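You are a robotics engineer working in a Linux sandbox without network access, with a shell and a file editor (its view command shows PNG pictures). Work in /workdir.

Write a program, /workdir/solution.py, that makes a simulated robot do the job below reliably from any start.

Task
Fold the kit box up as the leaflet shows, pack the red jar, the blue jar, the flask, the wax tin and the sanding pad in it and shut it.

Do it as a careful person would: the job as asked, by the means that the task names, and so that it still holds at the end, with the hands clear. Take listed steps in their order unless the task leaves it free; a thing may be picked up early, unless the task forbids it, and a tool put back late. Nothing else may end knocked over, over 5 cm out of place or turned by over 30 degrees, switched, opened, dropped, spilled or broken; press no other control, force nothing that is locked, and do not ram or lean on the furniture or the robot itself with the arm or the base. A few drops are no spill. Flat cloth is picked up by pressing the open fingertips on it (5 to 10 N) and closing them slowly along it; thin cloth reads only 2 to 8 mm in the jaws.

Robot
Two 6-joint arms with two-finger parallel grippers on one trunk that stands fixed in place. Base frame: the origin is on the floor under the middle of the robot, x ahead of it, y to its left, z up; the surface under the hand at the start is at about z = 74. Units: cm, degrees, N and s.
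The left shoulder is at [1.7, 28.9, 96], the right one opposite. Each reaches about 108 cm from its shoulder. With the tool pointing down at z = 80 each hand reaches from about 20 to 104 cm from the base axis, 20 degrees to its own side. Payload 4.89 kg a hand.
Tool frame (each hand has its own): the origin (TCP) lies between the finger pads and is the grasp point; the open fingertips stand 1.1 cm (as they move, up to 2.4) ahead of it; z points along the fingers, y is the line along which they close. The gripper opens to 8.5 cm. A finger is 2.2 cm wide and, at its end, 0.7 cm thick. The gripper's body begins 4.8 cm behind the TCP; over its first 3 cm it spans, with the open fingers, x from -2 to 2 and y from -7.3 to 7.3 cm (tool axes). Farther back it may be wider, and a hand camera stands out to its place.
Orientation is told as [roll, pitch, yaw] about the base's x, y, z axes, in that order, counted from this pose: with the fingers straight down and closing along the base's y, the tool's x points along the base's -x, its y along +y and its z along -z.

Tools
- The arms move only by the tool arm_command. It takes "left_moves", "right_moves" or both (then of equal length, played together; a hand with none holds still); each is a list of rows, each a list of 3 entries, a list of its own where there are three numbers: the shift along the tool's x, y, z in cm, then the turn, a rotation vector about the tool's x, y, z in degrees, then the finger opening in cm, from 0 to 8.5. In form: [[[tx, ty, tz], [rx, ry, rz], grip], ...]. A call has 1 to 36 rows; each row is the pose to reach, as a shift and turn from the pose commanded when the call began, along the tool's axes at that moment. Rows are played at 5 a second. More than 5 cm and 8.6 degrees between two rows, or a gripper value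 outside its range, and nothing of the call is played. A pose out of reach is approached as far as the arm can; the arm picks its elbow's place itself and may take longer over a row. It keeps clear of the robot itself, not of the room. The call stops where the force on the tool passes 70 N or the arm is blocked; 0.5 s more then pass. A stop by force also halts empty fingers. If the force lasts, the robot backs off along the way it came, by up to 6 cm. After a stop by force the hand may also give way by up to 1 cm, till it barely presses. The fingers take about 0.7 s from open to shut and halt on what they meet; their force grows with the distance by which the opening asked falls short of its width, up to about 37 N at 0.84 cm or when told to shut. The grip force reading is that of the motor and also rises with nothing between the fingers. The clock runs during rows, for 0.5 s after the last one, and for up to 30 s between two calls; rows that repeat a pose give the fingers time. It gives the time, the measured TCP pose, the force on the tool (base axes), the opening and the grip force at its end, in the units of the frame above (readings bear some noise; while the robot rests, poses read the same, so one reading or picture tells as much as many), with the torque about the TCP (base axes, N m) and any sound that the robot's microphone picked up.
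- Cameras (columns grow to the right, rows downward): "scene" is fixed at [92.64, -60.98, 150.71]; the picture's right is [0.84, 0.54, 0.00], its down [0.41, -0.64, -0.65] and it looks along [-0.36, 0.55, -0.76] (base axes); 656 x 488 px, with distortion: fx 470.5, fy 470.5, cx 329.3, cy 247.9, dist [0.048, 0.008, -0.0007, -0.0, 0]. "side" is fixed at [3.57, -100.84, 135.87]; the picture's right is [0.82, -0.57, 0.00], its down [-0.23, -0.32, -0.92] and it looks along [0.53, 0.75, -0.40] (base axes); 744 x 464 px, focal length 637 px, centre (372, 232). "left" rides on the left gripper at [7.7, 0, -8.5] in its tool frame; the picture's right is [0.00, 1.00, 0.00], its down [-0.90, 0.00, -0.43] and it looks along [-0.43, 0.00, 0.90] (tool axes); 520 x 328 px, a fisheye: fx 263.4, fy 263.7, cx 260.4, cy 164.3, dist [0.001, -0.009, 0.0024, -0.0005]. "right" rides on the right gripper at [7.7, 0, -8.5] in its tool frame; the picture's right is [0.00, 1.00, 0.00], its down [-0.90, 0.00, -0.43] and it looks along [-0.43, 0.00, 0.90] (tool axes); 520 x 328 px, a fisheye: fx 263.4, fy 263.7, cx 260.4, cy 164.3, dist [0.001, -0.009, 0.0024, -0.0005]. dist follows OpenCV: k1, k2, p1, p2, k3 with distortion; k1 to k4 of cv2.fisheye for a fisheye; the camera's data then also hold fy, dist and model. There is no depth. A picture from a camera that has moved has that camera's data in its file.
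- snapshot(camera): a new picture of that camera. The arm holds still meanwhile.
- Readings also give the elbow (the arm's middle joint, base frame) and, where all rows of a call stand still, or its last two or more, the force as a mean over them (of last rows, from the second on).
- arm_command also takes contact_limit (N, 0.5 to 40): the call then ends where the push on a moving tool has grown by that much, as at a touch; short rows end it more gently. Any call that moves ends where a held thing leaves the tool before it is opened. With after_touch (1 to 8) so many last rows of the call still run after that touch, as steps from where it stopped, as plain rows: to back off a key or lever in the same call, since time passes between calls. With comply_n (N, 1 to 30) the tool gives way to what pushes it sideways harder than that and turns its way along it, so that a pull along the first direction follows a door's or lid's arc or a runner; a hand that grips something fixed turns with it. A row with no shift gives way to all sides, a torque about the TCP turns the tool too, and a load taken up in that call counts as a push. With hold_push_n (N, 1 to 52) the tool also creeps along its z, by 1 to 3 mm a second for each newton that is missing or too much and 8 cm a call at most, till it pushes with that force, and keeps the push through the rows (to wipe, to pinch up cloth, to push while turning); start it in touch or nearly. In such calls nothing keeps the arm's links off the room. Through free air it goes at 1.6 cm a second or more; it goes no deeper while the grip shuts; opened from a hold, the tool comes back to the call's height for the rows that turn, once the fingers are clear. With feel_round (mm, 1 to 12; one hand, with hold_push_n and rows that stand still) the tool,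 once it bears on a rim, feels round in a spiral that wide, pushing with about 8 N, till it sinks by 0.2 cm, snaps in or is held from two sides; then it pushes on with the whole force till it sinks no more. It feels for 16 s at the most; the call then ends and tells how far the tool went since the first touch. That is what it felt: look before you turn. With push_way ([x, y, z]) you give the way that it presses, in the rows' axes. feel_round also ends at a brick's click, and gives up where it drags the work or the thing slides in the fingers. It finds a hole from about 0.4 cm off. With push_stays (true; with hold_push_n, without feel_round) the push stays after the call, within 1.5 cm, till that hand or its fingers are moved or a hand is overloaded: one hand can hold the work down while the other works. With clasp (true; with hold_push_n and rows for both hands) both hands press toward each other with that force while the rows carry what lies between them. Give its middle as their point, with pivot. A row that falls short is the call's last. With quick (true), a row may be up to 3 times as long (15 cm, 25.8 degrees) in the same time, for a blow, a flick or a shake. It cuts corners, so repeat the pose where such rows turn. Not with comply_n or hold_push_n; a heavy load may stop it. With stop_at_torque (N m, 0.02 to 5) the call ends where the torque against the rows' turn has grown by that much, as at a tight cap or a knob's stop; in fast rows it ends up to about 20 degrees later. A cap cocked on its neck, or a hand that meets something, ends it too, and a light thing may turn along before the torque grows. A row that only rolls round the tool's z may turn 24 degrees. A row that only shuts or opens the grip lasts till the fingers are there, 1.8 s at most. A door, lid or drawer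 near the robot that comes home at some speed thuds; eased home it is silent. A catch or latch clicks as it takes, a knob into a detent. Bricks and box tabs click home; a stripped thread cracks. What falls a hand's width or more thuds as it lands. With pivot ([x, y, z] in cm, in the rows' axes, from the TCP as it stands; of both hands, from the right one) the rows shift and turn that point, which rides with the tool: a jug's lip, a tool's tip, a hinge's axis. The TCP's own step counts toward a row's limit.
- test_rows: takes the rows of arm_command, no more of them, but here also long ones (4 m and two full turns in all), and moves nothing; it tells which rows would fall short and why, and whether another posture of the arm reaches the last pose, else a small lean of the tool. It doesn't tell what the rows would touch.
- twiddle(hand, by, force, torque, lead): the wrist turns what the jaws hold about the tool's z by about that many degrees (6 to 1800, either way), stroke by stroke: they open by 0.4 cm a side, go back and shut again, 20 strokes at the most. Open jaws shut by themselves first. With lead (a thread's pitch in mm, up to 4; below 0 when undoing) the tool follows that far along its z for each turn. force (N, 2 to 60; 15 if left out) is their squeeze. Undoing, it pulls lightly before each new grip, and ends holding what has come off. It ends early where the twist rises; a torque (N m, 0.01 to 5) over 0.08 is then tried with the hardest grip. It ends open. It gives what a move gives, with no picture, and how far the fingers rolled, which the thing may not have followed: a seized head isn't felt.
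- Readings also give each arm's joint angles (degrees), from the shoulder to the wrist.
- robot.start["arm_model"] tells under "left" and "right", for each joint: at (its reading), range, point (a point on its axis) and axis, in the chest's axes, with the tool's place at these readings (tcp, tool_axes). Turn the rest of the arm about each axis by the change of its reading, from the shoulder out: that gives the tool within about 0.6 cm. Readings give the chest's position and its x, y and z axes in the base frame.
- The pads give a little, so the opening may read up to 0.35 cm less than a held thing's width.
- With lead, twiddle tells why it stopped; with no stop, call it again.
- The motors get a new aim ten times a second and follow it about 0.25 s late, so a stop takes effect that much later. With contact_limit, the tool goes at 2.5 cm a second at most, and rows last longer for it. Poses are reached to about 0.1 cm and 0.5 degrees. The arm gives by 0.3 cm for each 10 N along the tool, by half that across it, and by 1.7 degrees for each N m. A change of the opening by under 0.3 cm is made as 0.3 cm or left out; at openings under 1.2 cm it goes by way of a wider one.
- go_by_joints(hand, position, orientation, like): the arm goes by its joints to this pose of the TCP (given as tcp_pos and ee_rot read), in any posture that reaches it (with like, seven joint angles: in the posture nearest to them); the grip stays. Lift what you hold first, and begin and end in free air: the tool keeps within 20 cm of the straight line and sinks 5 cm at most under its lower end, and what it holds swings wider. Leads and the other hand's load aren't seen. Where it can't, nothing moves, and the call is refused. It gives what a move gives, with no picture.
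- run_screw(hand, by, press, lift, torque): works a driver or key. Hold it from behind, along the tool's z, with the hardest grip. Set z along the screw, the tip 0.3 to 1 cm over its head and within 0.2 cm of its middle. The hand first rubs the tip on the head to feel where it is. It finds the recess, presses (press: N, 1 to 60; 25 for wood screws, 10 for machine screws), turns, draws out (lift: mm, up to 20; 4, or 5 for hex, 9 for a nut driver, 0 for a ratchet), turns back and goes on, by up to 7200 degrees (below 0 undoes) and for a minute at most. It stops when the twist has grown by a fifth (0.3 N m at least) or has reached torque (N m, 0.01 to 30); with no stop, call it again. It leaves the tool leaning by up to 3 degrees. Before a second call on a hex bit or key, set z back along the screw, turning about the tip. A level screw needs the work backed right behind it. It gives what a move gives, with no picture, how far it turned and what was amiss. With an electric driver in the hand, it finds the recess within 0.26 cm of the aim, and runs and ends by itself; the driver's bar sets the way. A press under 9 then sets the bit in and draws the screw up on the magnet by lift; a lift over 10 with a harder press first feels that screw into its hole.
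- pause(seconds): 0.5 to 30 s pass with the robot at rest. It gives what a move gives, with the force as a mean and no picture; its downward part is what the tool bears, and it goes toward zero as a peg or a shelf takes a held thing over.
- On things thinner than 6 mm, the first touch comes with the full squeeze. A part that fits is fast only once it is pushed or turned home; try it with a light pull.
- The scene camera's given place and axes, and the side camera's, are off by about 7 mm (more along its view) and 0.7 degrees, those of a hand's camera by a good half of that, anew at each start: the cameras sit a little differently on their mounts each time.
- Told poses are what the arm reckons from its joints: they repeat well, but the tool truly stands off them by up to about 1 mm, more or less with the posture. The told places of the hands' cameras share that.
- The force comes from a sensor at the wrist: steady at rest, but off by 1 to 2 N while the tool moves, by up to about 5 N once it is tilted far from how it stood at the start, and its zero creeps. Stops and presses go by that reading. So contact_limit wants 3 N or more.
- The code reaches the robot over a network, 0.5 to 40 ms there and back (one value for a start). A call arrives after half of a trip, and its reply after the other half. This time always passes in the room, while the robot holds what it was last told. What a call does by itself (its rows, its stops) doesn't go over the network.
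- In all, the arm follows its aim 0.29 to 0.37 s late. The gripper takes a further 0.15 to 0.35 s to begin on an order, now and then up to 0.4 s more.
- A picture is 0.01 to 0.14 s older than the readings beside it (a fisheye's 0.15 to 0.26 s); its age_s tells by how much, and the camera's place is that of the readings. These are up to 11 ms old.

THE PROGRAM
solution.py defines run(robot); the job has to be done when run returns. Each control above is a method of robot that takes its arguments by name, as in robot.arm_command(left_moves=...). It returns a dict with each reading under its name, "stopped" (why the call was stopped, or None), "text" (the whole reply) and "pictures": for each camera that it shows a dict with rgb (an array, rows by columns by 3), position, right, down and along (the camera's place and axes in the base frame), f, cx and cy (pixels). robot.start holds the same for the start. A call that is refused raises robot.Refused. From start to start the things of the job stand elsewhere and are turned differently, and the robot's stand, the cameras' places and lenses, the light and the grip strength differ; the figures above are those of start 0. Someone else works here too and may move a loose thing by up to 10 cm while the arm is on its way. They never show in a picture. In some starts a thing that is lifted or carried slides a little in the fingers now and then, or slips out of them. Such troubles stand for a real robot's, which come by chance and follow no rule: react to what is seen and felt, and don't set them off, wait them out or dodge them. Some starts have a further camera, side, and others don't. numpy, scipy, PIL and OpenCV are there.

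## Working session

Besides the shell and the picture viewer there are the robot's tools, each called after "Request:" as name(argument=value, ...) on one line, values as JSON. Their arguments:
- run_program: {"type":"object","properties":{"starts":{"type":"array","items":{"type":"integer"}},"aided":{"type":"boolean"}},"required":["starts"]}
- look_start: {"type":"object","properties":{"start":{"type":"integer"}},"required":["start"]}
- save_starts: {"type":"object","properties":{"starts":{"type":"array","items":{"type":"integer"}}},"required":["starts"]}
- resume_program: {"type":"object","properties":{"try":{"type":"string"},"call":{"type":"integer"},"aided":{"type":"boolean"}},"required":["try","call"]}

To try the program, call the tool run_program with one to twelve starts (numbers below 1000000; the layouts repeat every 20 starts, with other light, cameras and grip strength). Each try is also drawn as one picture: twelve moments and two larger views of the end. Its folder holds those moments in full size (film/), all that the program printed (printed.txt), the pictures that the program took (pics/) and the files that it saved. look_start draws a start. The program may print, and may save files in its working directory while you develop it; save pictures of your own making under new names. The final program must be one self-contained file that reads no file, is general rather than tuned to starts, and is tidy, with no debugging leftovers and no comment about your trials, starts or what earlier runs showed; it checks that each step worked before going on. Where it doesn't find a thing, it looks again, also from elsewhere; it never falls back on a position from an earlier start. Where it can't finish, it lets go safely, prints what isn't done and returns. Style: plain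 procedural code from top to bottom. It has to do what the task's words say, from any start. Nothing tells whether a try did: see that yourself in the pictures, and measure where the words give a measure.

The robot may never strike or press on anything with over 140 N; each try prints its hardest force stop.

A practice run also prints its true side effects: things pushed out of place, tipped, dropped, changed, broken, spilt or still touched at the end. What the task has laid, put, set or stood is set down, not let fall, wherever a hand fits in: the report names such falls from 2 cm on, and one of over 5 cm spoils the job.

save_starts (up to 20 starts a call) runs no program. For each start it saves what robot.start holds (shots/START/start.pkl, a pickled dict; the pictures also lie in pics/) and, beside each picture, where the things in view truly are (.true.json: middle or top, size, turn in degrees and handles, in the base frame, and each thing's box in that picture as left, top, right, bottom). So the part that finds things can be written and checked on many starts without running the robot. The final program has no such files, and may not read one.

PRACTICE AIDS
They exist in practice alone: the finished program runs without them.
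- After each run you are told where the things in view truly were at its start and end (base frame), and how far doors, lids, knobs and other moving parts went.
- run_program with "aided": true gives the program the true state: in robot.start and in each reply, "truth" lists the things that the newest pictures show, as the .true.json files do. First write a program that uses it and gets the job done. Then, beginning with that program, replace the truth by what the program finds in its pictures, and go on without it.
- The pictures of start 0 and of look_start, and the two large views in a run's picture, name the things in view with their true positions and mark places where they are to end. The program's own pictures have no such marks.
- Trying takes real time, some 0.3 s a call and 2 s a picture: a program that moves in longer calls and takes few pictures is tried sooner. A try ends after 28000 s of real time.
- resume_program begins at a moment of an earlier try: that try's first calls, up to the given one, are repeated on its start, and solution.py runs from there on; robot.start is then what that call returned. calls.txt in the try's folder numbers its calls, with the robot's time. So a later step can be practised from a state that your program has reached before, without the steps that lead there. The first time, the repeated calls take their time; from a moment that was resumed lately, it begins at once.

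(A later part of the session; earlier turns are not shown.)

Request:
run_program(starts=[0,5,7,9,11,13,17,19], aided=true)

```text
start 0: the program ran to its end; ended at 25 s after 22 calls; force stops 0; side effects: none; picture: runs/036_start0/film.png
truly, at the start (base frame, cm): kit box middle [74.8, -7.3, 74.1], turned 0.0 degrees; red jar middle [58.6, -27.5, 75.5], turned 41.0 degrees; kit box inside top [74.8, -7.2, 74.3], turned 0.0 degrees; blue jar middle [61.5, -35.6, 75.5], turned -115.0 degrees; flask middle [74.2, -38.3, 75.1], turned 174.0 degrees; wax tin middle [57.0, 29.4, 75.0], turned -39.0 degrees; sanding pad middle [81.4, 30.4, 75.1], turned 173.0 degrees; kit box left lid wing middle [63.5, 14.4, 74.1], turned to 0.0 degrees (shut 90.0, open 0.0); kit box left back ear middle [62.4, 3.4, 74.1], turned to 0.0 degrees (shut 90.0, open 0.0); kit box lid middle [74.8, 14.0, 74.1], turned to 0.0 degrees (shut 90.0, open 0.0); kit box left side middle [62.3, -7.3, 74.1], turned to 0.0 degrees (shut 90.0, open 0.0); kit box inner wall middle [74.7, -24.4, 74.1], turned to -0.0 degrees (shut 90.0, open 0.0); kit box back wall middle [74.8, 3.6, 74.1], turned to -0.0 degrees (shut 90.0, open 0.0); kit box wall top middle [74.7, -21.4, 74.1], turned to -0.0 degrees (shut 90.0, open 0.0); kit box lid flap middle [74.9, 23.9, 74.1], turned to 0.0 degrees (shut 90.0, open 0.0); kit box left front ear middle [62.3, -18.1, 74.1], turned to -0.0 degrees (shut 90.0, open 0.0)
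truly, at the end (base frame, cm): kit box middle [74.8, -7.3, 74.1], turned 0.0 degrees; red jar middle [58.6, -27.5, 75.5], turned 41.0 degrees; kit box inside top [74.8, -7.2, 74.3], turned 0.0 degrees; blue jar middle [61.5, -35.6, 75.5], turned -115.0 degrees; flask middle [74.2, -38.3, 75.1], turned 174.0 degrees; wax tin middle [57.0, 29.4, 75.0], turned -39.0 degrees; sanding pad middle [81.4, 30.4, 75.1], turned 173.0 degrees; kit box lid flap middle [74.9, 23.9, 74.1], turned to 0.0 degrees (shut 90.0, open 0.0); kit box inner wall middle [74.7, -24.4, 74.1], turned to -0.0 degrees (shut 90.0, open 0.0); kit box left lid wing middle [63.5, 14.4, 74.1], turned to 0.0 degrees (shut 90.0, open 0.0); kit box lid middle [74.8, 14.0, 74.1], turned to 0.0 degrees (shut 90.0, open 0.0); kit box wall top middle [74.7, -21.4, 74.1], turned to -0.0 degrees (shut 90.0, open 0.0); kit box front wall middle [74.7, -18.3, 74.1], turned to -0.0 degrees (shut 90.0, open 0.0); kit box left front ear middle [62.3, -18.1, 74.1], turned to -0.0 degrees (shut 90.0, open 0.0); kit box right lid wing middle [86.1, 14.3, 74.1], turned to 0.0 degrees (shut 90.0, open 0.0); kit box right front ear middle [87.1, -18.1, 74.1], turned to -0.0 degrees (shut 90.0, open 0.0)
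truly, parts that move: kit box left lid wing turns from 90 (shut) to 0 (open) degrees: 0 at the start, 0 to 0 on the way, 0 at the end; kit box left back ear turns from 90 (shut) to 0 (open) degrees: 0 at the start, 0 to 0 on the way, 0 at the end; kit box lid turns from 90 (shut) to 0 (open) degrees: 0 at the start, 0 to 0 on the way, 0 at the end; kit box left side turns from 90 (shut) to 0 (open) degrees: 0 at the start, 0 to 0 on the way, 0 at the end; kit box inner wall turns from 90 (shut) to 0 (open) degrees: -0 at the start, -0 to -0 on the way, -0 at the end; kit box back wall turns from 90 (shut) to 0 (open) degrees: -0 at the start, -0 to -0 on the way, -0 at the end; kit box wall top turns from 90 (shut) to 0 (open) degrees: -0 at the start, -0 to -0 on the way, -0 at the end; kit box lid flap turns from 90 (shut) to 0 (open) degrees: 0 at the start, 0 to 0 on the way, 0 at the end

start 5: the program ran to its end; ended at 26 s after 22 calls; force stops 0; side effects: none; picture: runs/036_start5/film.png
truly, at the start (base frame, cm): kit box middle [56.5, -0.1, 74.1], turned 39.0 degrees; red jar middle [73.0, -19.2, 75.5], turned 83.0 degrees; kit box inside top [56.4, 0.0, 74.3], turned 39.0 degrees; blue jar middle [57.5, -29.6, 75.5], turned 149.0 degrees; flask middle [53.2, -38.0, 75.1], turned 142.0 degrees; wax tin middle [58.0, 36.3, 75.0], turned -137.0 degrees; sanding pad middle [68.1, 46.2, 75.1], turned 179.0 degrees; kit box left front ear middle [53.6, -16.2, 74.1], turned to -0.0 degrees (shut 90.0, open 0.0); kit box right back ear middle [59.5, 16.1, 74.1], turned to 0.0 degrees (shut 90.0, open 0.0); kit box right lid wing middle [51.9, 23.9, 74.1], turned to 0.0 degrees (shut 90.0, open 0.0); kit box left side middle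 [46.8, -7.8, 74.1], turned to 0.0 degrees (shut 90.0, open 0.0); kit box right side middle [66.3, 7.7, 74.1], turned to -0.0 degrees (shut 90.0, open 0.0); kit box wall top middle [65.3, -11.0, 74.1], turned to -0.0 degrees (shut 90.0, open 0.0); kit box front wall middle [63.4, -8.6, 74.1], turned to -0.0 degrees (shut 90.0, open 0.0); kit box inner wall middle [67.2, -13.4, 74.1], turned to -0.0 degrees (shut 90.0, open 0.0); kit box back wall middle [49.7, 8.5, 74.1], turned to -0.0 degrees (shut 90.0, open 0.0)
truly, at the end (base frame, cm): kit box middle [56.5, -0.1, 74.1], turned 39.0 degrees; red jar middle [73.0, -19.2, 75.5], turned 83.0 degrees; kit box inside top [56.4, 0.0, 74.3], turned 39.0 degrees; blue jar middle [57.5, -29.6, 75.5], turned 149.0 degrees; flask middle [53.2, -38.0, 75.1], turned 142.0 degrees; wax tin middle [58.0, 36.3, 75.0], turned -137.0 degrees; sanding pad middle [68.1, 46.2, 75.1], turned 179.0 degrees; folded blue t-shirt middle [68.7, 66.7, 77.1], turned -89.0 degrees; folded blue t-shirt middle [67.9, 65.9, 75.0], turned -91.0 degrees; kit box left front ear middle [53.6, -16.2, 74.1], turned to -0.0 degrees (shut 90.0, open 0.0); yellow dish middle [47.5, 62.0, 74.7], turned -90.0 degrees; kit box right lid wing middle [51.9, 23.9, 74.1], turned to 0.0 degrees (shut 90.0, open 0.0); scrap tray middle [66.5, -63.0, 75.6], turned -90.0 degrees; kit box inner wall middle [67.2, -13.4, 74.1], turned to -0.0 degrees (shut 90.0, open 0.0); kit box wall top middle [65.3, -11.0, 74.1], turned to -0.0 degrees (shut 90.0, open 0.0); kit box left side middle [46.8, -7.8, 74.1], turned to 0.0 degrees (shut 90.0, open 0.0)
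truly, parts that move: kit box left front ear turns from 90 (shut) to 0 (open) degrees: -0 at the start, -0 to -0 on the way, -0 at the end; kit box right back ear turns from 90 (shut) to 0 (open) degrees: 0 at the start, 0 to 0 on the way, 0 at the end; kit box right lid wing turns from 90 (shut) to 0 (open) degrees: 0 at the start, 0 to 0 on the way, 0 at the end; kit box left side turns from 90 (shut) to 0 (open) degrees: 0 at the start, 0 to 0 on the way, 0 at the end; kit box right side turns from 90 (shut) to 0 (open) degrees: -0 at the start, -0 to -0 on the way, -0 at the end; kit box wall top turns from 90 (shut) to 0 (open) degrees: -0 at the start, -0 to -0 on the way, -0 at the end; kit box front wall turns from 90 (shut) to 0 (open) degrees: -0 at the start, -0 to -0 on the way, -0 at the end; kit box inner wall turns from 90 (shut) to 0 (open) degrees: -0 at the start, -0 to -0 on the way, -0 at the end

start 7: the program ran to its end; ended at 26 s after 22 calls; force stops 0; side effects: none; picture: runs/036_start7/film.png
truly, at the start (base frame, cm): kit box middle [70.9, 10.2, 74.1], turned 171.0 degrees; red jar middle [56.7, -26.3, 75.5], turned -143.0 degrees; kit box inside top [70.9, 10.1, 74.3], turned 171.0 degrees; blue jar middle [68.8, -29.6, 75.5], turned 160.0 degrees; flask middle [85.2, -30.9, 75.1], turned -137.0 degrees; wax tin middle [54.4, 21.3, 75.0], turned -173.0 degrees; sanding pad middle [66.8, 42.7, 75.1], turned 109.0 degrees; kit box right front ear middle [60.4, 22.8, 74.1], turned to -0.0 degrees (shut 90.0, open 0.0); kit box lid flap middle [65.8, -20.6, 74.1], turned to 0.0 degrees (shut 90.0, open 0.0); kit box inner wall middle [73.6, 27.1, 74.1], turned to -0.0 degrees (shut 90.0, open 0.0); kit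 box wall top middle [73.1, 24.1, 74.1], turned to -0.0 degrees (shut 90.0, open 0.0); kit box front wall middle [72.7, 21.0, 74.1], turned to -0.0 degrees (shut 90.0, open 0.0); kit box right side middle [58.6, 12.2, 74.1], turned to 0.0 degrees (shut 90.0, open 0.0); kit box left lid wing middle [78.6, -13.0, 74.1], turned to 0.0 degrees (shut 90.0, open 0.0); kit box lid middle [67.4, -10.8, 74.1], turned to 0.0 degrees (shut 90.0, open 0.0); scrap tray middle [76.5, -53.0, 75.6], turned -90.0 degrees
truly, at the end (base frame, cm): kit box middle [70.9, 10.2, 74.1], turned 171.0 degrees; red jar middle [56.7, -26.3, 75.5], turned -143.0 degrees; kit box inside top [70.9, 10.1, 74.3], turned 171.0 degrees; blue jar middle [68.8, -29.6, 75.5], turned 160.0 degrees; flask middle [85.2, -30.9, 75.1], turned -137.0 degrees; wax tin middle [54.4, 21.3, 75.0], turned -173.0 degrees; sanding pad middle [66.8, 42.7, 75.1], turned 109.0 degrees; kit box lid flap middle [65.8, -20.6, 74.1], turned to 0.0 degrees (shut 90.0, open 0.0); kit box inner wall middle [73.6, 27.1, 74.1], turned to -0.0 degrees (shut 90.0, open 0.0); kit box wall top middle [73.1, 24.1, 74.1], turned to -0.0 degrees (shut 90.0, open 0.0); kit box left lid wing middle [78.6, -13.0, 74.1], turned to 0.0 degrees (shut 90.0, open 0.0); kit box lid middle [67.4, -10.8, 74.1], turned to 0.0 degrees (shut 90.0, open 0.0); kit box right front ear middle [60.4, 22.8, 74.1], turned to -0.0 degrees (shut 90.0, open 0.0); scrap tray middle [76.5, -53.0, 75.6], turned -90.0 degrees; kit box front wall middle [72.7, 21.0, 74.1], turned to -0.0 degrees (shut 90.0, open 0.0); kit box right lid wing middle [56.2, -9.3, 74.1], turned to 0.0 degrees (shut 90.0, open 0.0)
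truly, parts that move: kit box right front ear turns from 90 (shut) to 0 (open) degrees: -0 at the start, -0 to -0 on the way, -0 at the end; kit box lid flap turns from 90 (shut) to 0 (open) degrees: 0 at the start, 0 to 0 on the way, 0 at the end; kit box inner wall turns from 90 (shut) to 0 (open) degrees: -0 at the start, -0 to -0 on the way, -0 at the end; kit box wall top turns from 90 (shut) to 0 (open) degrees: -0 at the start, -0 to -0 on the way, -0 at the end; kit box front wall turns from 90 (shut) to 0 (open) degrees: -0 at the start, -0 to -0 on the way, -0 at the end; kit box right side turns from 90 (shut) to 0 (open) degrees: 0 at the start, 0 to 0 on the way, 0 at the end; kit box left lid wing turns from 90 (shut) to 0 (open) degrees: 0 at the start, 0 to 0 on the way, 0 at the end; kit box lid turns from 90 (shut) to 0 (open) degrees: 0 at the start, 0 to 0 on the way, 0 at the end

start 9: the program ran to its end; ended at 29 s after 22 calls; force stops 0; side effects: none; picture: runs/036_start9/film.png
truly, at the start (base frame, cm): kit box middle [68.3, -9.6, 74.1], turned -9.0 degrees; red jar middle [79.5, -46.0, 75.5], turned 32.0 degrees; kit box inside top [68.3, -9.4, 74.3], turned -9.0 degrees; blue jar middle [99.4, -22.0, 75.5], turned 107.0 degrees; flask middle [83.9, -30.4, 75.1], turned 32.0 degrees; wax tin middle [64.2, 33.4, 75.0], turned -56.0 degrees; sanding pad middle [85.9, 29.1, 75.1], turned -84.0 degrees; kit box inner wall middle [65.7, -26.4, 74.1], turned to -0.0 degrees (shut 90.0, open 0.0); kit box wall top middle [66.1, -23.4, 74.1], turned to -0.0 degrees (shut 90.0, open 0.0); kit box left lid wing middle [60.4, 13.6, 74.1], turned to 0.0 degrees (shut 90.0, open 0.0); kit box left front ear middle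 [54.4, -18.3, 74.1], turned to -0.0 degrees (shut 90.0, open 0.0); kit box front wall middle [66.6, -20.4, 74.1], turned to -0.0 degrees (shut 90.0, open 0.0); kit box left back ear middle [57.7, 3.0, 74.1], turned to 0.0 degrees (shut 90.0, open 0.0); kit box lid middle [71.6, 11.5, 74.1], turned to 0.0 degrees (shut 90.0, open 0.0); kit box lid flap middle [73.1, 21.3, 74.1], turned to 0.0 degrees (shut 90.0, open 0.0); kit box right front ear middle [78.9, -22.1, 74.1], turned to -0.0 degrees (shut 90.0, open 0.0)
truly, at the end (base frame, cm): kit box middle [68.3, -9.6, 74.1], turned -9.0 degrees; red jar middle [79.5, -46.0, 75.5], turned 32.0 degrees; kit box inside top [68.3, -9.4, 74.3], turned -9.0 degrees; blue jar middle [99.4, -22.0, 75.5], turned 107.0 degrees; flask middle [83.9, -30.4, 75.1], turned 32.0 degrees; wax tin middle [64.2, 33.4, 75.0], turned -56.0 degrees; sanding pad middle [85.9, 29.1, 75.1], turned -84.0 degrees; kit box inner wall middle [65.7, -26.4, 74.1], turned to -0.0 degrees (shut 90.0, open 0.0); kit box wall top middle [66.1, -23.4, 74.1], turned to -0.0 degrees (shut 90.0, open 0.0); kit box lid flap middle [73.1, 21.3, 74.1], turned to 0.0 degrees (shut 90.0, open 0.0); kit box front wall middle [66.6, -20.4, 74.1], turned to -0.0 degrees (shut 90.0, open 0.0); kit box right front ear middle [78.9, -22.1, 74.1], turned to -0.0 degrees (shut 90.0, open 0.0); kit box lid middle [71.6, 11.5, 74.1], turned to 0.0 degrees (shut 90.0, open 0.0); kit box left lid wing middle [60.4, 13.6, 74.1], turned to 0.0 degrees (shut 90.0, open 0.0); kit box left front ear middle [54.4, -18.3, 74.1], turned to -0.0 degrees (shut 90.0, open 0.0); kit box right side middle [80.5, -11.5, 74.1], turned to 0.0 degrees (shut 90.0, open 0.0)
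truly, parts that move: kit box inner wall turns from 90 (shut) to 0 (open) degrees: -0 at the start, -0 to -0 on the way, -0 at the end; kit box wall top turns from 90 (shut) to 0 (open) degrees: -0 at the start, -0 to -0 on the way, -0 at the end; kit box left lid wing turns from 90 (shut) to 0 (open) degrees: 0 at the start, 0 to 0 on the way, 0 at the end; kit box left front ear turns from 90 (shut) to 0 (open) degrees: -0 at the start, -0 to -0 on the way, -0 at the end; kit box front wall turns from 90 (shut) to 0 (open) degrees: -0 at the start, -0 to -0 on the way, -0 at the end; kit box left back ear turns from 90 (shut) to 0 (open) degrees: 0 at the start, 0 to 0 on the way, 0 at the end; kit box lid turns from 90 (shut) to 0 (open) degrees: 0 at the start, 0 to 0 on the way, 0 at the end; kit box lid flap turns from 90 (shut) to 0 (open) degrees: 0 at the start, 0 to 0 on the way, 0 at the end

start 11: the program ran to its end; ended at 28 s after 22 calls; force stops 0; side effects: none; picture: runs/036_start11/film.png
truly, at the start (base frame, cm): kit box middle [54.3, -17.5, 74.1], turned 33.0 degrees; red jar middle [78.2, -28.4, 75.5], turned -38.0 degrees; kit box inside top [54.2, -17.3, 74.3], turned 33.0 degrees; blue jar middle [43.1, -41.5, 75.5], turned 146.0 degrees; flask middle [55.5, -49.4, 75.1], turned 31.0 degrees; wax tin middle [61.8, 25.9, 75.0], turned -150.0 degrees; sanding pad middle [54.7, 41.5, 75.1], turned 150.0 degrees; kit box right lid wing middle [52.1, 6.9, 74.1], turned to 0.0 degrees (shut 90.0, open 0.0); kit box right back ear middle [58.9, -1.7, 74.1], turned to 0.0 degrees (shut 90.0, open 0.0); kit box inner wall middle [63.5, -31.8, 74.1], turned to -0.0 degrees (shut 90.0, open 0.0); kit box lid middle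 [42.8, 0.5, 74.1], turned to -0.0 degrees (shut 90.0, open 0.0); kit box left front ear middle [49.7, -33.2, 74.1], turned to -0.0 degrees (shut 90.0, open 0.0); kit box wall top middle [61.9, -29.3, 74.1], turned to -0.0 degrees (shut 90.0, open 0.0); kit box lid flap middle [37.4, 8.8, 74.1], turned to 0.0 degrees (shut 90.0, open 0.0); kit box back wall middle [48.4, -8.3, 74.1], turned to -0.0 degrees (shut 90.0, open 0.0); kit box front wall middle [60.2, -26.7, 74.1], turned to -0.0 degrees (shut 90.0, open 0.0)
truly, at the end (base frame, cm): kit box middle [54.3, -17.5, 74.1], turned 33.0 degrees; red jar middle [78.2, -28.4, 75.5], turned -38.0 degrees; kit box inside top [54.2, -17.3, 74.3], turned 33.0 degrees; blue jar middle [43.1, -41.5, 75.5], turned 146.0 degrees; flask middle [55.5, -49.4, 75.1], turned 31.0 degrees; wax tin middle [61.8, 25.9, 75.0], turned -150.0 degrees; sanding pad middle [54.7, 41.5, 75.1], turned 150.0 degrees; kit box left front ear middle [49.7, -33.2, 74.1], turned to -0.0 degrees (shut 90.0, open 0.0); folded blue t-shirt middle [63.7, 61.7, 77.1], turned -89.0 degrees; scrap tray middle [61.5, -68.0, 75.6], turned -90.0 degrees; kit box inner wall middle [63.5, -31.8, 74.1], turned to -0.0 degrees (shut 90.0, open 0.0); yellow dish middle [42.5, 57.0, 74.7], turned -90.0 degrees; folded blue t-shirt middle [62.9, 60.9, 75.0], turned -91.0 degrees; kit box wall top middle [61.9, -29.3, 74.1], turned to -0.0 degrees (shut 90.0, open 0.0); kit box front wall middle [60.2, -26.7, 74.1], turned to -0.0 degrees (shut 90.0, open 0.0); acorn finial middle [61.5, -86.2, 94.7], turned -90.0 degrees
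truly, parts that move: kit box right lid wing turns from 90 (shut) to 0 (open) degrees: 0 at the start, 0 to 0 on the way, 0 at the end; kit box right back ear turns from 90 (shut) to 0 (open) degrees: 0 at the start, 0 to 0 on the way, 0 at the end; kit box inner wall turns from 90 (shut) to 0 (open) degrees: -0 at the start, -0 to -0 on the way, -0 at the end; kit box lid turns from 90 (shut) to 0 (open) degrees: -0 at the start, -0 to -0 on the way, -0 at the end; kit box left front ear turns from 90 (shut) to 0 (open) degrees: -0 at the start, -0 to -0 on the way, -0 at the end; kit box wall top turns from 90 (shut) to 0 (open) degrees: -0 at the start, -0 to -0 on the way, -0 at the end; kit box lid flap turns from 90 (shut) to 0 (open) degrees: 0 at the start, 0 to 0 on the way, 0 at the end; kit box back wall turns from 90 (shut) to 0 (open) degrees: -0 at the start, -0 to -0 on the way, -0 at the end

start 13: the program ran to its end; ended at 29 s after 22 calls; force stops 0; side effects: none; picture: runs/036_start13/film.png
truly, at the start (base frame, cm): kit box middle [68.3, -7.0, 74.1], turned -22.0 degrees; red jar middle [60.3, -31.7, 75.5], turned 115.0 degrees; kit box inside top [68.4, -6.8, 74.3], turned -22.0 degrees; blue jar middle [86.4, -45.5, 75.5], turned 144.0 degrees; flask middle [65.2, -40.7, 75.1], turned 56.0 degrees; wax tin middle [56.4, 26.6, 75.0], turned 110.0 degrees; sanding pad middle [76.2, 37.3, 75.1], turned -153.0 degrees; kit box left lid wing middle [65.9, 17.4, 74.1], turned to 0.0 degrees (shut 90.0, open 0.0); kit box left back ear middle [60.8, 7.6, 74.1], turned to 0.0 degrees (shut 90.0, open 0.0); kit box inner wall middle [62.0, -22.8, 74.1], turned to -0.0 degrees (shut 90.0, open 0.0); kit box right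 front ear middle [75.8, -21.6, 74.1], turned to -0.0 degrees (shut 90.0, open 0.0); kit box wall top middle [63.1, -20.0, 74.1], turned to -0.0 degrees (shut 90.0, open 0.0); kit box front wall middle [64.2, -17.1, 74.1], turned to -0.0 degrees (shut 90.0, open 0.0); kit box lid middle [76.3, 12.8, 74.1], turned to 0.0 degrees (shut 90.0, open 0.0); kit box left side middle [56.8, -2.3, 74.1], turned to 0.0 degrees (shut 90.0, open 0.0); kit box back wall middle [72.4, 3.2, 74.1], turned to -0.0 degrees (shut 90.0, open 0.0)
truly, at the end (base frame, cm): kit box middle [68.3, -7.0, 74.1], turned -22.0 degrees; red jar middle [60.3, -31.7, 75.5], turned 115.0 degrees; kit box inside top [68.4, -6.8, 74.3], turned -22.0 degrees; blue jar middle [86.4, -45.5, 75.5], turned 144.0 degrees; flask middle [65.2, -40.7, 75.1], turned 56.0 degrees; wax tin middle [56.4, 26.6, 75.0], turned 110.0 degrees; sanding pad middle [76.2, 37.3, 75.1], turned -153.0 degrees; kit box inner wall middle [62.0, -22.8, 74.1], turned to -0.0 degrees (shut 90.0, open 0.0); kit box lid flap middle [80.0, 22.1, 74.1], turned to 0.0 degrees (shut 90.0, open 0.0); kit box left lid wing middle [65.9, 17.4, 74.1], turned to 0.0 degrees (shut 90.0, open 0.0); kit box wall top middle [63.1, -20.0, 74.1], turned to -0.0 degrees (shut 90.0, open 0.0); kit box right front ear middle [75.8, -21.6, 74.1], turned to -0.0 degrees (shut 90.0, open 0.0); yellow dish middle [57.5, 57.0, 74.7], turned -90.0 degrees; folded blue t-shirt middle [78.7, 61.7, 77.1], turned -89.0 degrees; kit box front wall middle [64.2, -17.1, 74.1], turned to -0.0 degrees (shut 90.0, open 0.0); folded blue t-shirt middle [77.9, 60.9, 75.0], turned -91.0 degrees
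truly, parts that move: kit box left lid wing turns from 90 (shut) to 0 (open) degrees: 0 at the start, 0 to 0 on the way, 0 at the end; kit box left back ear turns from 90 (shut) to 0 (open) degrees: 0 at the start, 0 to 0 on the way, 0 at the end; kit box inner wall turns from 90 (shut) to 0 (open) degrees: -0 at the start, -0 to -0 on the way, -0 at the end; kit box right front ear turns from 90 (shut) to 0 (open) degrees: -0 at the start, -0 to -0 on the way, -0 at the end; kit box wall top turns from 90 (shut) to 0 (open) degrees: -0 at the start, -0 to -0 on the way, -0 at the end; kit box front wall turns from 90 (shut) to 0 (open) degrees: -0 at the start, -0 to -0 on the way, -0 at the end; kit box lid turns from 90 (shut) to 0 (open) degrees: 0 at the start, 0 to 0 on the way, 0 at the end; kit box left side turns from 90 (shut) to 0 (open) degrees: 0 at the start, 0 to 0 on the way, 0 at the end

start 17: the program ran to its end; ended at 26 s after 22 calls; force stops 0; side effects: none; picture: runs/036_start17/film.png
truly, at the start (base frame, cm): kit box middle [74.2, -7.7, 74.1], turned 149.0 degrees; red jar middle [65.7, -45.0, 75.5], turned 147.0 degrees; kit box inside top [74.1, -7.9, 74.3], turned 149.0 degrees; blue jar middle [89.1, -35.0, 75.5], turned -56.0 degrees; flask middle [78.9, -44.6, 75.1], turned 174.0 degrees; wax tin middle [83.5, 25.9, 75.0], turned 105.0 degrees; sanding pad middle [71.4, 35.3, 75.1], turned 64.0 degrees; kit box lid flap middle [58.3, -34.6, 74.1], turned to 0.0 degrees (shut 90.0, open 0.0); kit box left lid wing middle [72.9, -32.1, 74.1], turned to 0.0 degrees (shut 90.0, open 0.0); kit box right front ear middle [69.0, 7.9, 74.1], turned to -0.0 degrees (shut 90.0, open 0.0); kit box lid middle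 [63.3, -26.1, 74.1], turned to 0.0 degrees (shut 90.0, open 0.0); kit box right side middle [63.5, -1.4, 74.1], turned to 0.0 degrees (shut 90.0, open 0.0); kit box left back ear middle [79.4, -23.3, 74.1], turned to 0.0 degrees (shut 90.0, open 0.0); kit box back wall middle [68.6, -17.1, 74.1], turned to -0.0 degrees (shut 90.0, open 0.0); kit box right lid wing middle [53.4, -20.6, 74.1], turned to 0.0 degrees (shut 90.0, open 0.0); kit box front wall middle [79.8, 1.7, 74.1], turned to -0.0 degrees (shut 90.0, open 0.0)
truly, at the end (base frame, cm): kit box middle [74.2, -7.7, 74.1], turned 149.0 degrees; red jar middle [65.7, -45.0, 75.5], turned 147.0 degrees; kit box inside top [74.1, -7.9, 74.3], turned 149.0 degrees; blue jar middle [89.1, -35.0, 75.5], turned -56.0 degrees; flask middle [78.9, -44.6, 75.1], turned 174.0 degrees; wax tin middle [83.5, 25.9, 75.0], turned 105.0 degrees; sanding pad middle [71.4, 35.3, 75.1], turned 64.0 degrees; kit box left lid wing middle [72.9, -32.1, 74.1], turned to 0.0 degrees (shut 90.0, open 0.0); kit box lid flap middle [58.3, -34.6, 74.1], turned to 0.0 degrees (shut 90.0, open 0.0); kit box lid middle [63.3, -26.1, 74.1], turned to 0.0 degrees (shut 90.0, open 0.0); scrap tray middle [81.5, -63.0, 75.6], turned -90.0 degrees; kit box left back ear middle [79.4, -23.3, 74.1], turned to 0.0 degrees (shut 90.0, open 0.0); kit box back wall middle [68.6, -17.1, 74.1], turned to -0.0 degrees (shut 90.0, open 0.0); kit box right front ear middle [69.0, 7.9, 74.1], turned to -0.0 degrees (shut 90.0, open 0.0); yellow dish middle [62.5, 62.0, 74.7], turned -90.0 degrees; kit box right lid wing middle [53.4, -20.6, 74.1], turned to 0.0 degrees (shut 90.0, open 0.0)
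truly, parts that move: kit box lid flap turns from 90 (shut) to 0 (open) degrees: 0 at the start, 0 to 0 on the way, 0 at the end; kit box left lid wing turns from 90 (shut) to 0 (open) degrees: 0 at the start, 0 to 0 on the way, 0 at the end; kit box right front ear turns from 90 (shut) to 0 (open) degrees: -0 at the start, -0 to -0 on the way, -0 at the end; kit box lid turns from 90 (shut) to 0 (open) degrees: 0 at the start, 0 to 0 on the way, 0 at the end; kit box right side turns from 90 (shut) to 0 (open) degrees: 0 at the start, 0 to 0 on the way, 0 at the end; kit box left back ear turns from 90 (shut) to 0 (open) degrees: 0 at the start, 0 to 0 on the way, 0 at the end; kit box back wall turns from 90 (shut) to 0 (open) degrees: -0 at the start, -0 to -0 on the way, -0 at the end; kit box right lid wing turns from 90 (shut) to 0 (open) degrees: 0 at the start, 0 to 0 on the way, 0 at the end

start 19: the program ran to its end; ended at 28 s after 22 calls; force stops 0; side effects: none; picture: runs/036_start19/film.png
truly, at the start (base frame, cm): kit box middle [52.5, -6.4, 74.1], turned 25.0 degrees; red jar middle [77.8, -36.9, 75.5], turned -26.0 degrees; kit box inside top [52.4, -6.3, 74.3], turned 25.0 degrees; blue jar middle [47.6, -42.0, 75.5], turned -63.0 degrees; flask middle [64.9, -34.7, 75.1], turned 17.0 degrees; wax tin middle [72.5, 22.9, 75.0], turned -51.0 degrees; sanding pad middle [55.0, 34.5, 75.1], turned 128.0 degrees; kit box inner wall middle [59.6, -21.9, 74.1], turned to -0.0 degrees (shut 90.0, open 0.0); kit box right lid wing middle [53.7, 18.0, 74.1], turned to 0.0 degrees (shut 90.0, open 0.0); kit box right back ear middle [59.2, 8.5, 74.1], turned to 0.0 degrees (shut 90.0, open 0.0); kit box wall top middle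 [58.4, -19.1, 74.1], turned to -0.0 degrees (shut 90.0, open 0.0); kit box lid middle [43.5, 12.9, 74.1], turned to -0.0 degrees (shut 90.0, open 0.0); kit box back wall middle [47.9, 3.5, 74.1], turned to -0.0 degrees (shut 90.0, open 0.0); kit box front wall middle [57.1, -16.3, 74.1], turned to -0.0 degrees (shut 90.0, open 0.0); kit box right side middle [63.8, -1.2, 74.1], turned to 0.0 degrees (shut 90.0, open 0.0); kit box lid flap middle [39.4, 22.0, 74.1], turned to 0.0 degrees (shut 90.0, open 0.0)
truly, at the end (base frame, cm): kit box middle [52.5, -6.4, 74.1], turned 25.0 degrees; red jar middle [77.8, -36.9, 75.5], turned -26.0 degrees; kit box inside top [52.4, -6.3, 74.3], turned 25.0 degrees; blue jar middle [47.6, -42.0, 75.5], turned -63.0 degrees; flask middle [64.9, -34.7, 75.1], turned 17.0 degrees; wax tin middle [72.5, 22.9, 75.0], turned -51.0 degrees; sanding pad middle [55.0, 34.5, 75.1], turned 128.0 degrees; kit box inner wall middle [59.6, -21.9, 74.1], turned to -0.0 degrees (shut 90.0, open 0.0); kit box right lid wing middle [53.7, 18.0, 74.1], turned to 0.0 degrees (shut 90.0, open 0.0); kit box wall top middle [58.4, -19.1, 74.1], turned to -0.0 degrees (shut 90.0, open 0.0); kit box front wall middle [57.1, -16.3, 74.1], turned to -0.0 degrees (shut 90.0, open 0.0); kit box lid flap middle [39.4, 22.0, 74.1], turned to 0.0 degrees (shut 90.0, open 0.0); kit box left front ear middle [45.7, -21.4, 74.1], turned to -0.0 degrees (shut 90.0, open 0.0); kit box right front ear middle [68.3, -11.0, 74.1], turned to -0.0 degrees (shut 90.0, open 0.0); kit box lid middle [43.5, 12.9, 74.1], turned to -0.0 degrees (shut 90.0, open 0.0); kit box right back ear middle [59.2, 8.5, 74.1], turned to 0.0 degrees (shut 90.0, open 0.0)
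truly, parts that move: kit box inner wall turns from 90 (shut) to 0 (open) degrees: -0 at the start, -0 to -0 on the way, -0 at the end; kit box right lid wing turns from 90 (shut) to 0 (open) degrees: 0 at the start, 0 to 0 on the way, 0 at the end; kit box right back ear turns from 90 (shut) to 0 (open) degrees: 0 at the start, 0 to 0 on the way, 0 at the end; kit box wall top turns from 90 (shut) to 0 (open) degrees: -0 at the start, -0 to -0 on the way, -0 at the end; kit box lid turns from 90 (shut) to 0 (open) degrees: -0 at the start, -0 to -0 on the way, -0 at the end; kit box back wall turns from 90 (shut) to 0 (open) degrees: -0 at the start, -0 to -0 on the way, -0 at the end; kit box front wall turns from 90 (shut) to 0 (open) degrees: -0 at the start, -0 to -0 on the way, -0 at the end; kit box right side turns from 90 (shut) to 0 (open) degrees: 0 at the start, 0 to 0 on the way, 0 at the end
```

```bash
cd /workdir; ls; ls runs | tail -20; ls runs/036_start0 runs/036_start0/pics
```

```text
__pycache__
dev
mk.sh
pics
runs
shots
solution.py
start0
027_start15
028_start15
029_start15
030_start15
031_start15
032_start15
033_start15
034_start15
035_start2
035_start3
035_start6
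035_start8
036_start0
036_start11
036_start13
036_start17
036_start19
036_start5
036_start7
036_start9
runs/036_start0:
calls.txt
film
film.png
item_blue_jar.pkl
item_flask.pkl
item_red_jar.pkl
item_sanding_pad.pkl
item_wax_tin.pkl
pics
printed.txt
solution.py
survey1_left.pkl
survey1_right.pkl
survey2_left.pkl
survey2_right.pkl
survey2_scene.pkl

runs/036_start0/pics:
000_left.json
000_left.png
000_right.json
000_right.png
000_scene.json
000_scene.png
000_side.json
000_side.png
002_left.json
002_left.png
003_right.json
003_right.png
005_left.json
005_left.png
006_right.json
006_right.png
007_scene.json
007_scene.png
009_right.json
009_right.png
013_right.json
013_right.png
016_right.json
016_right.png
020_left.json
020_left.png
024_left.json
024_left.png
```

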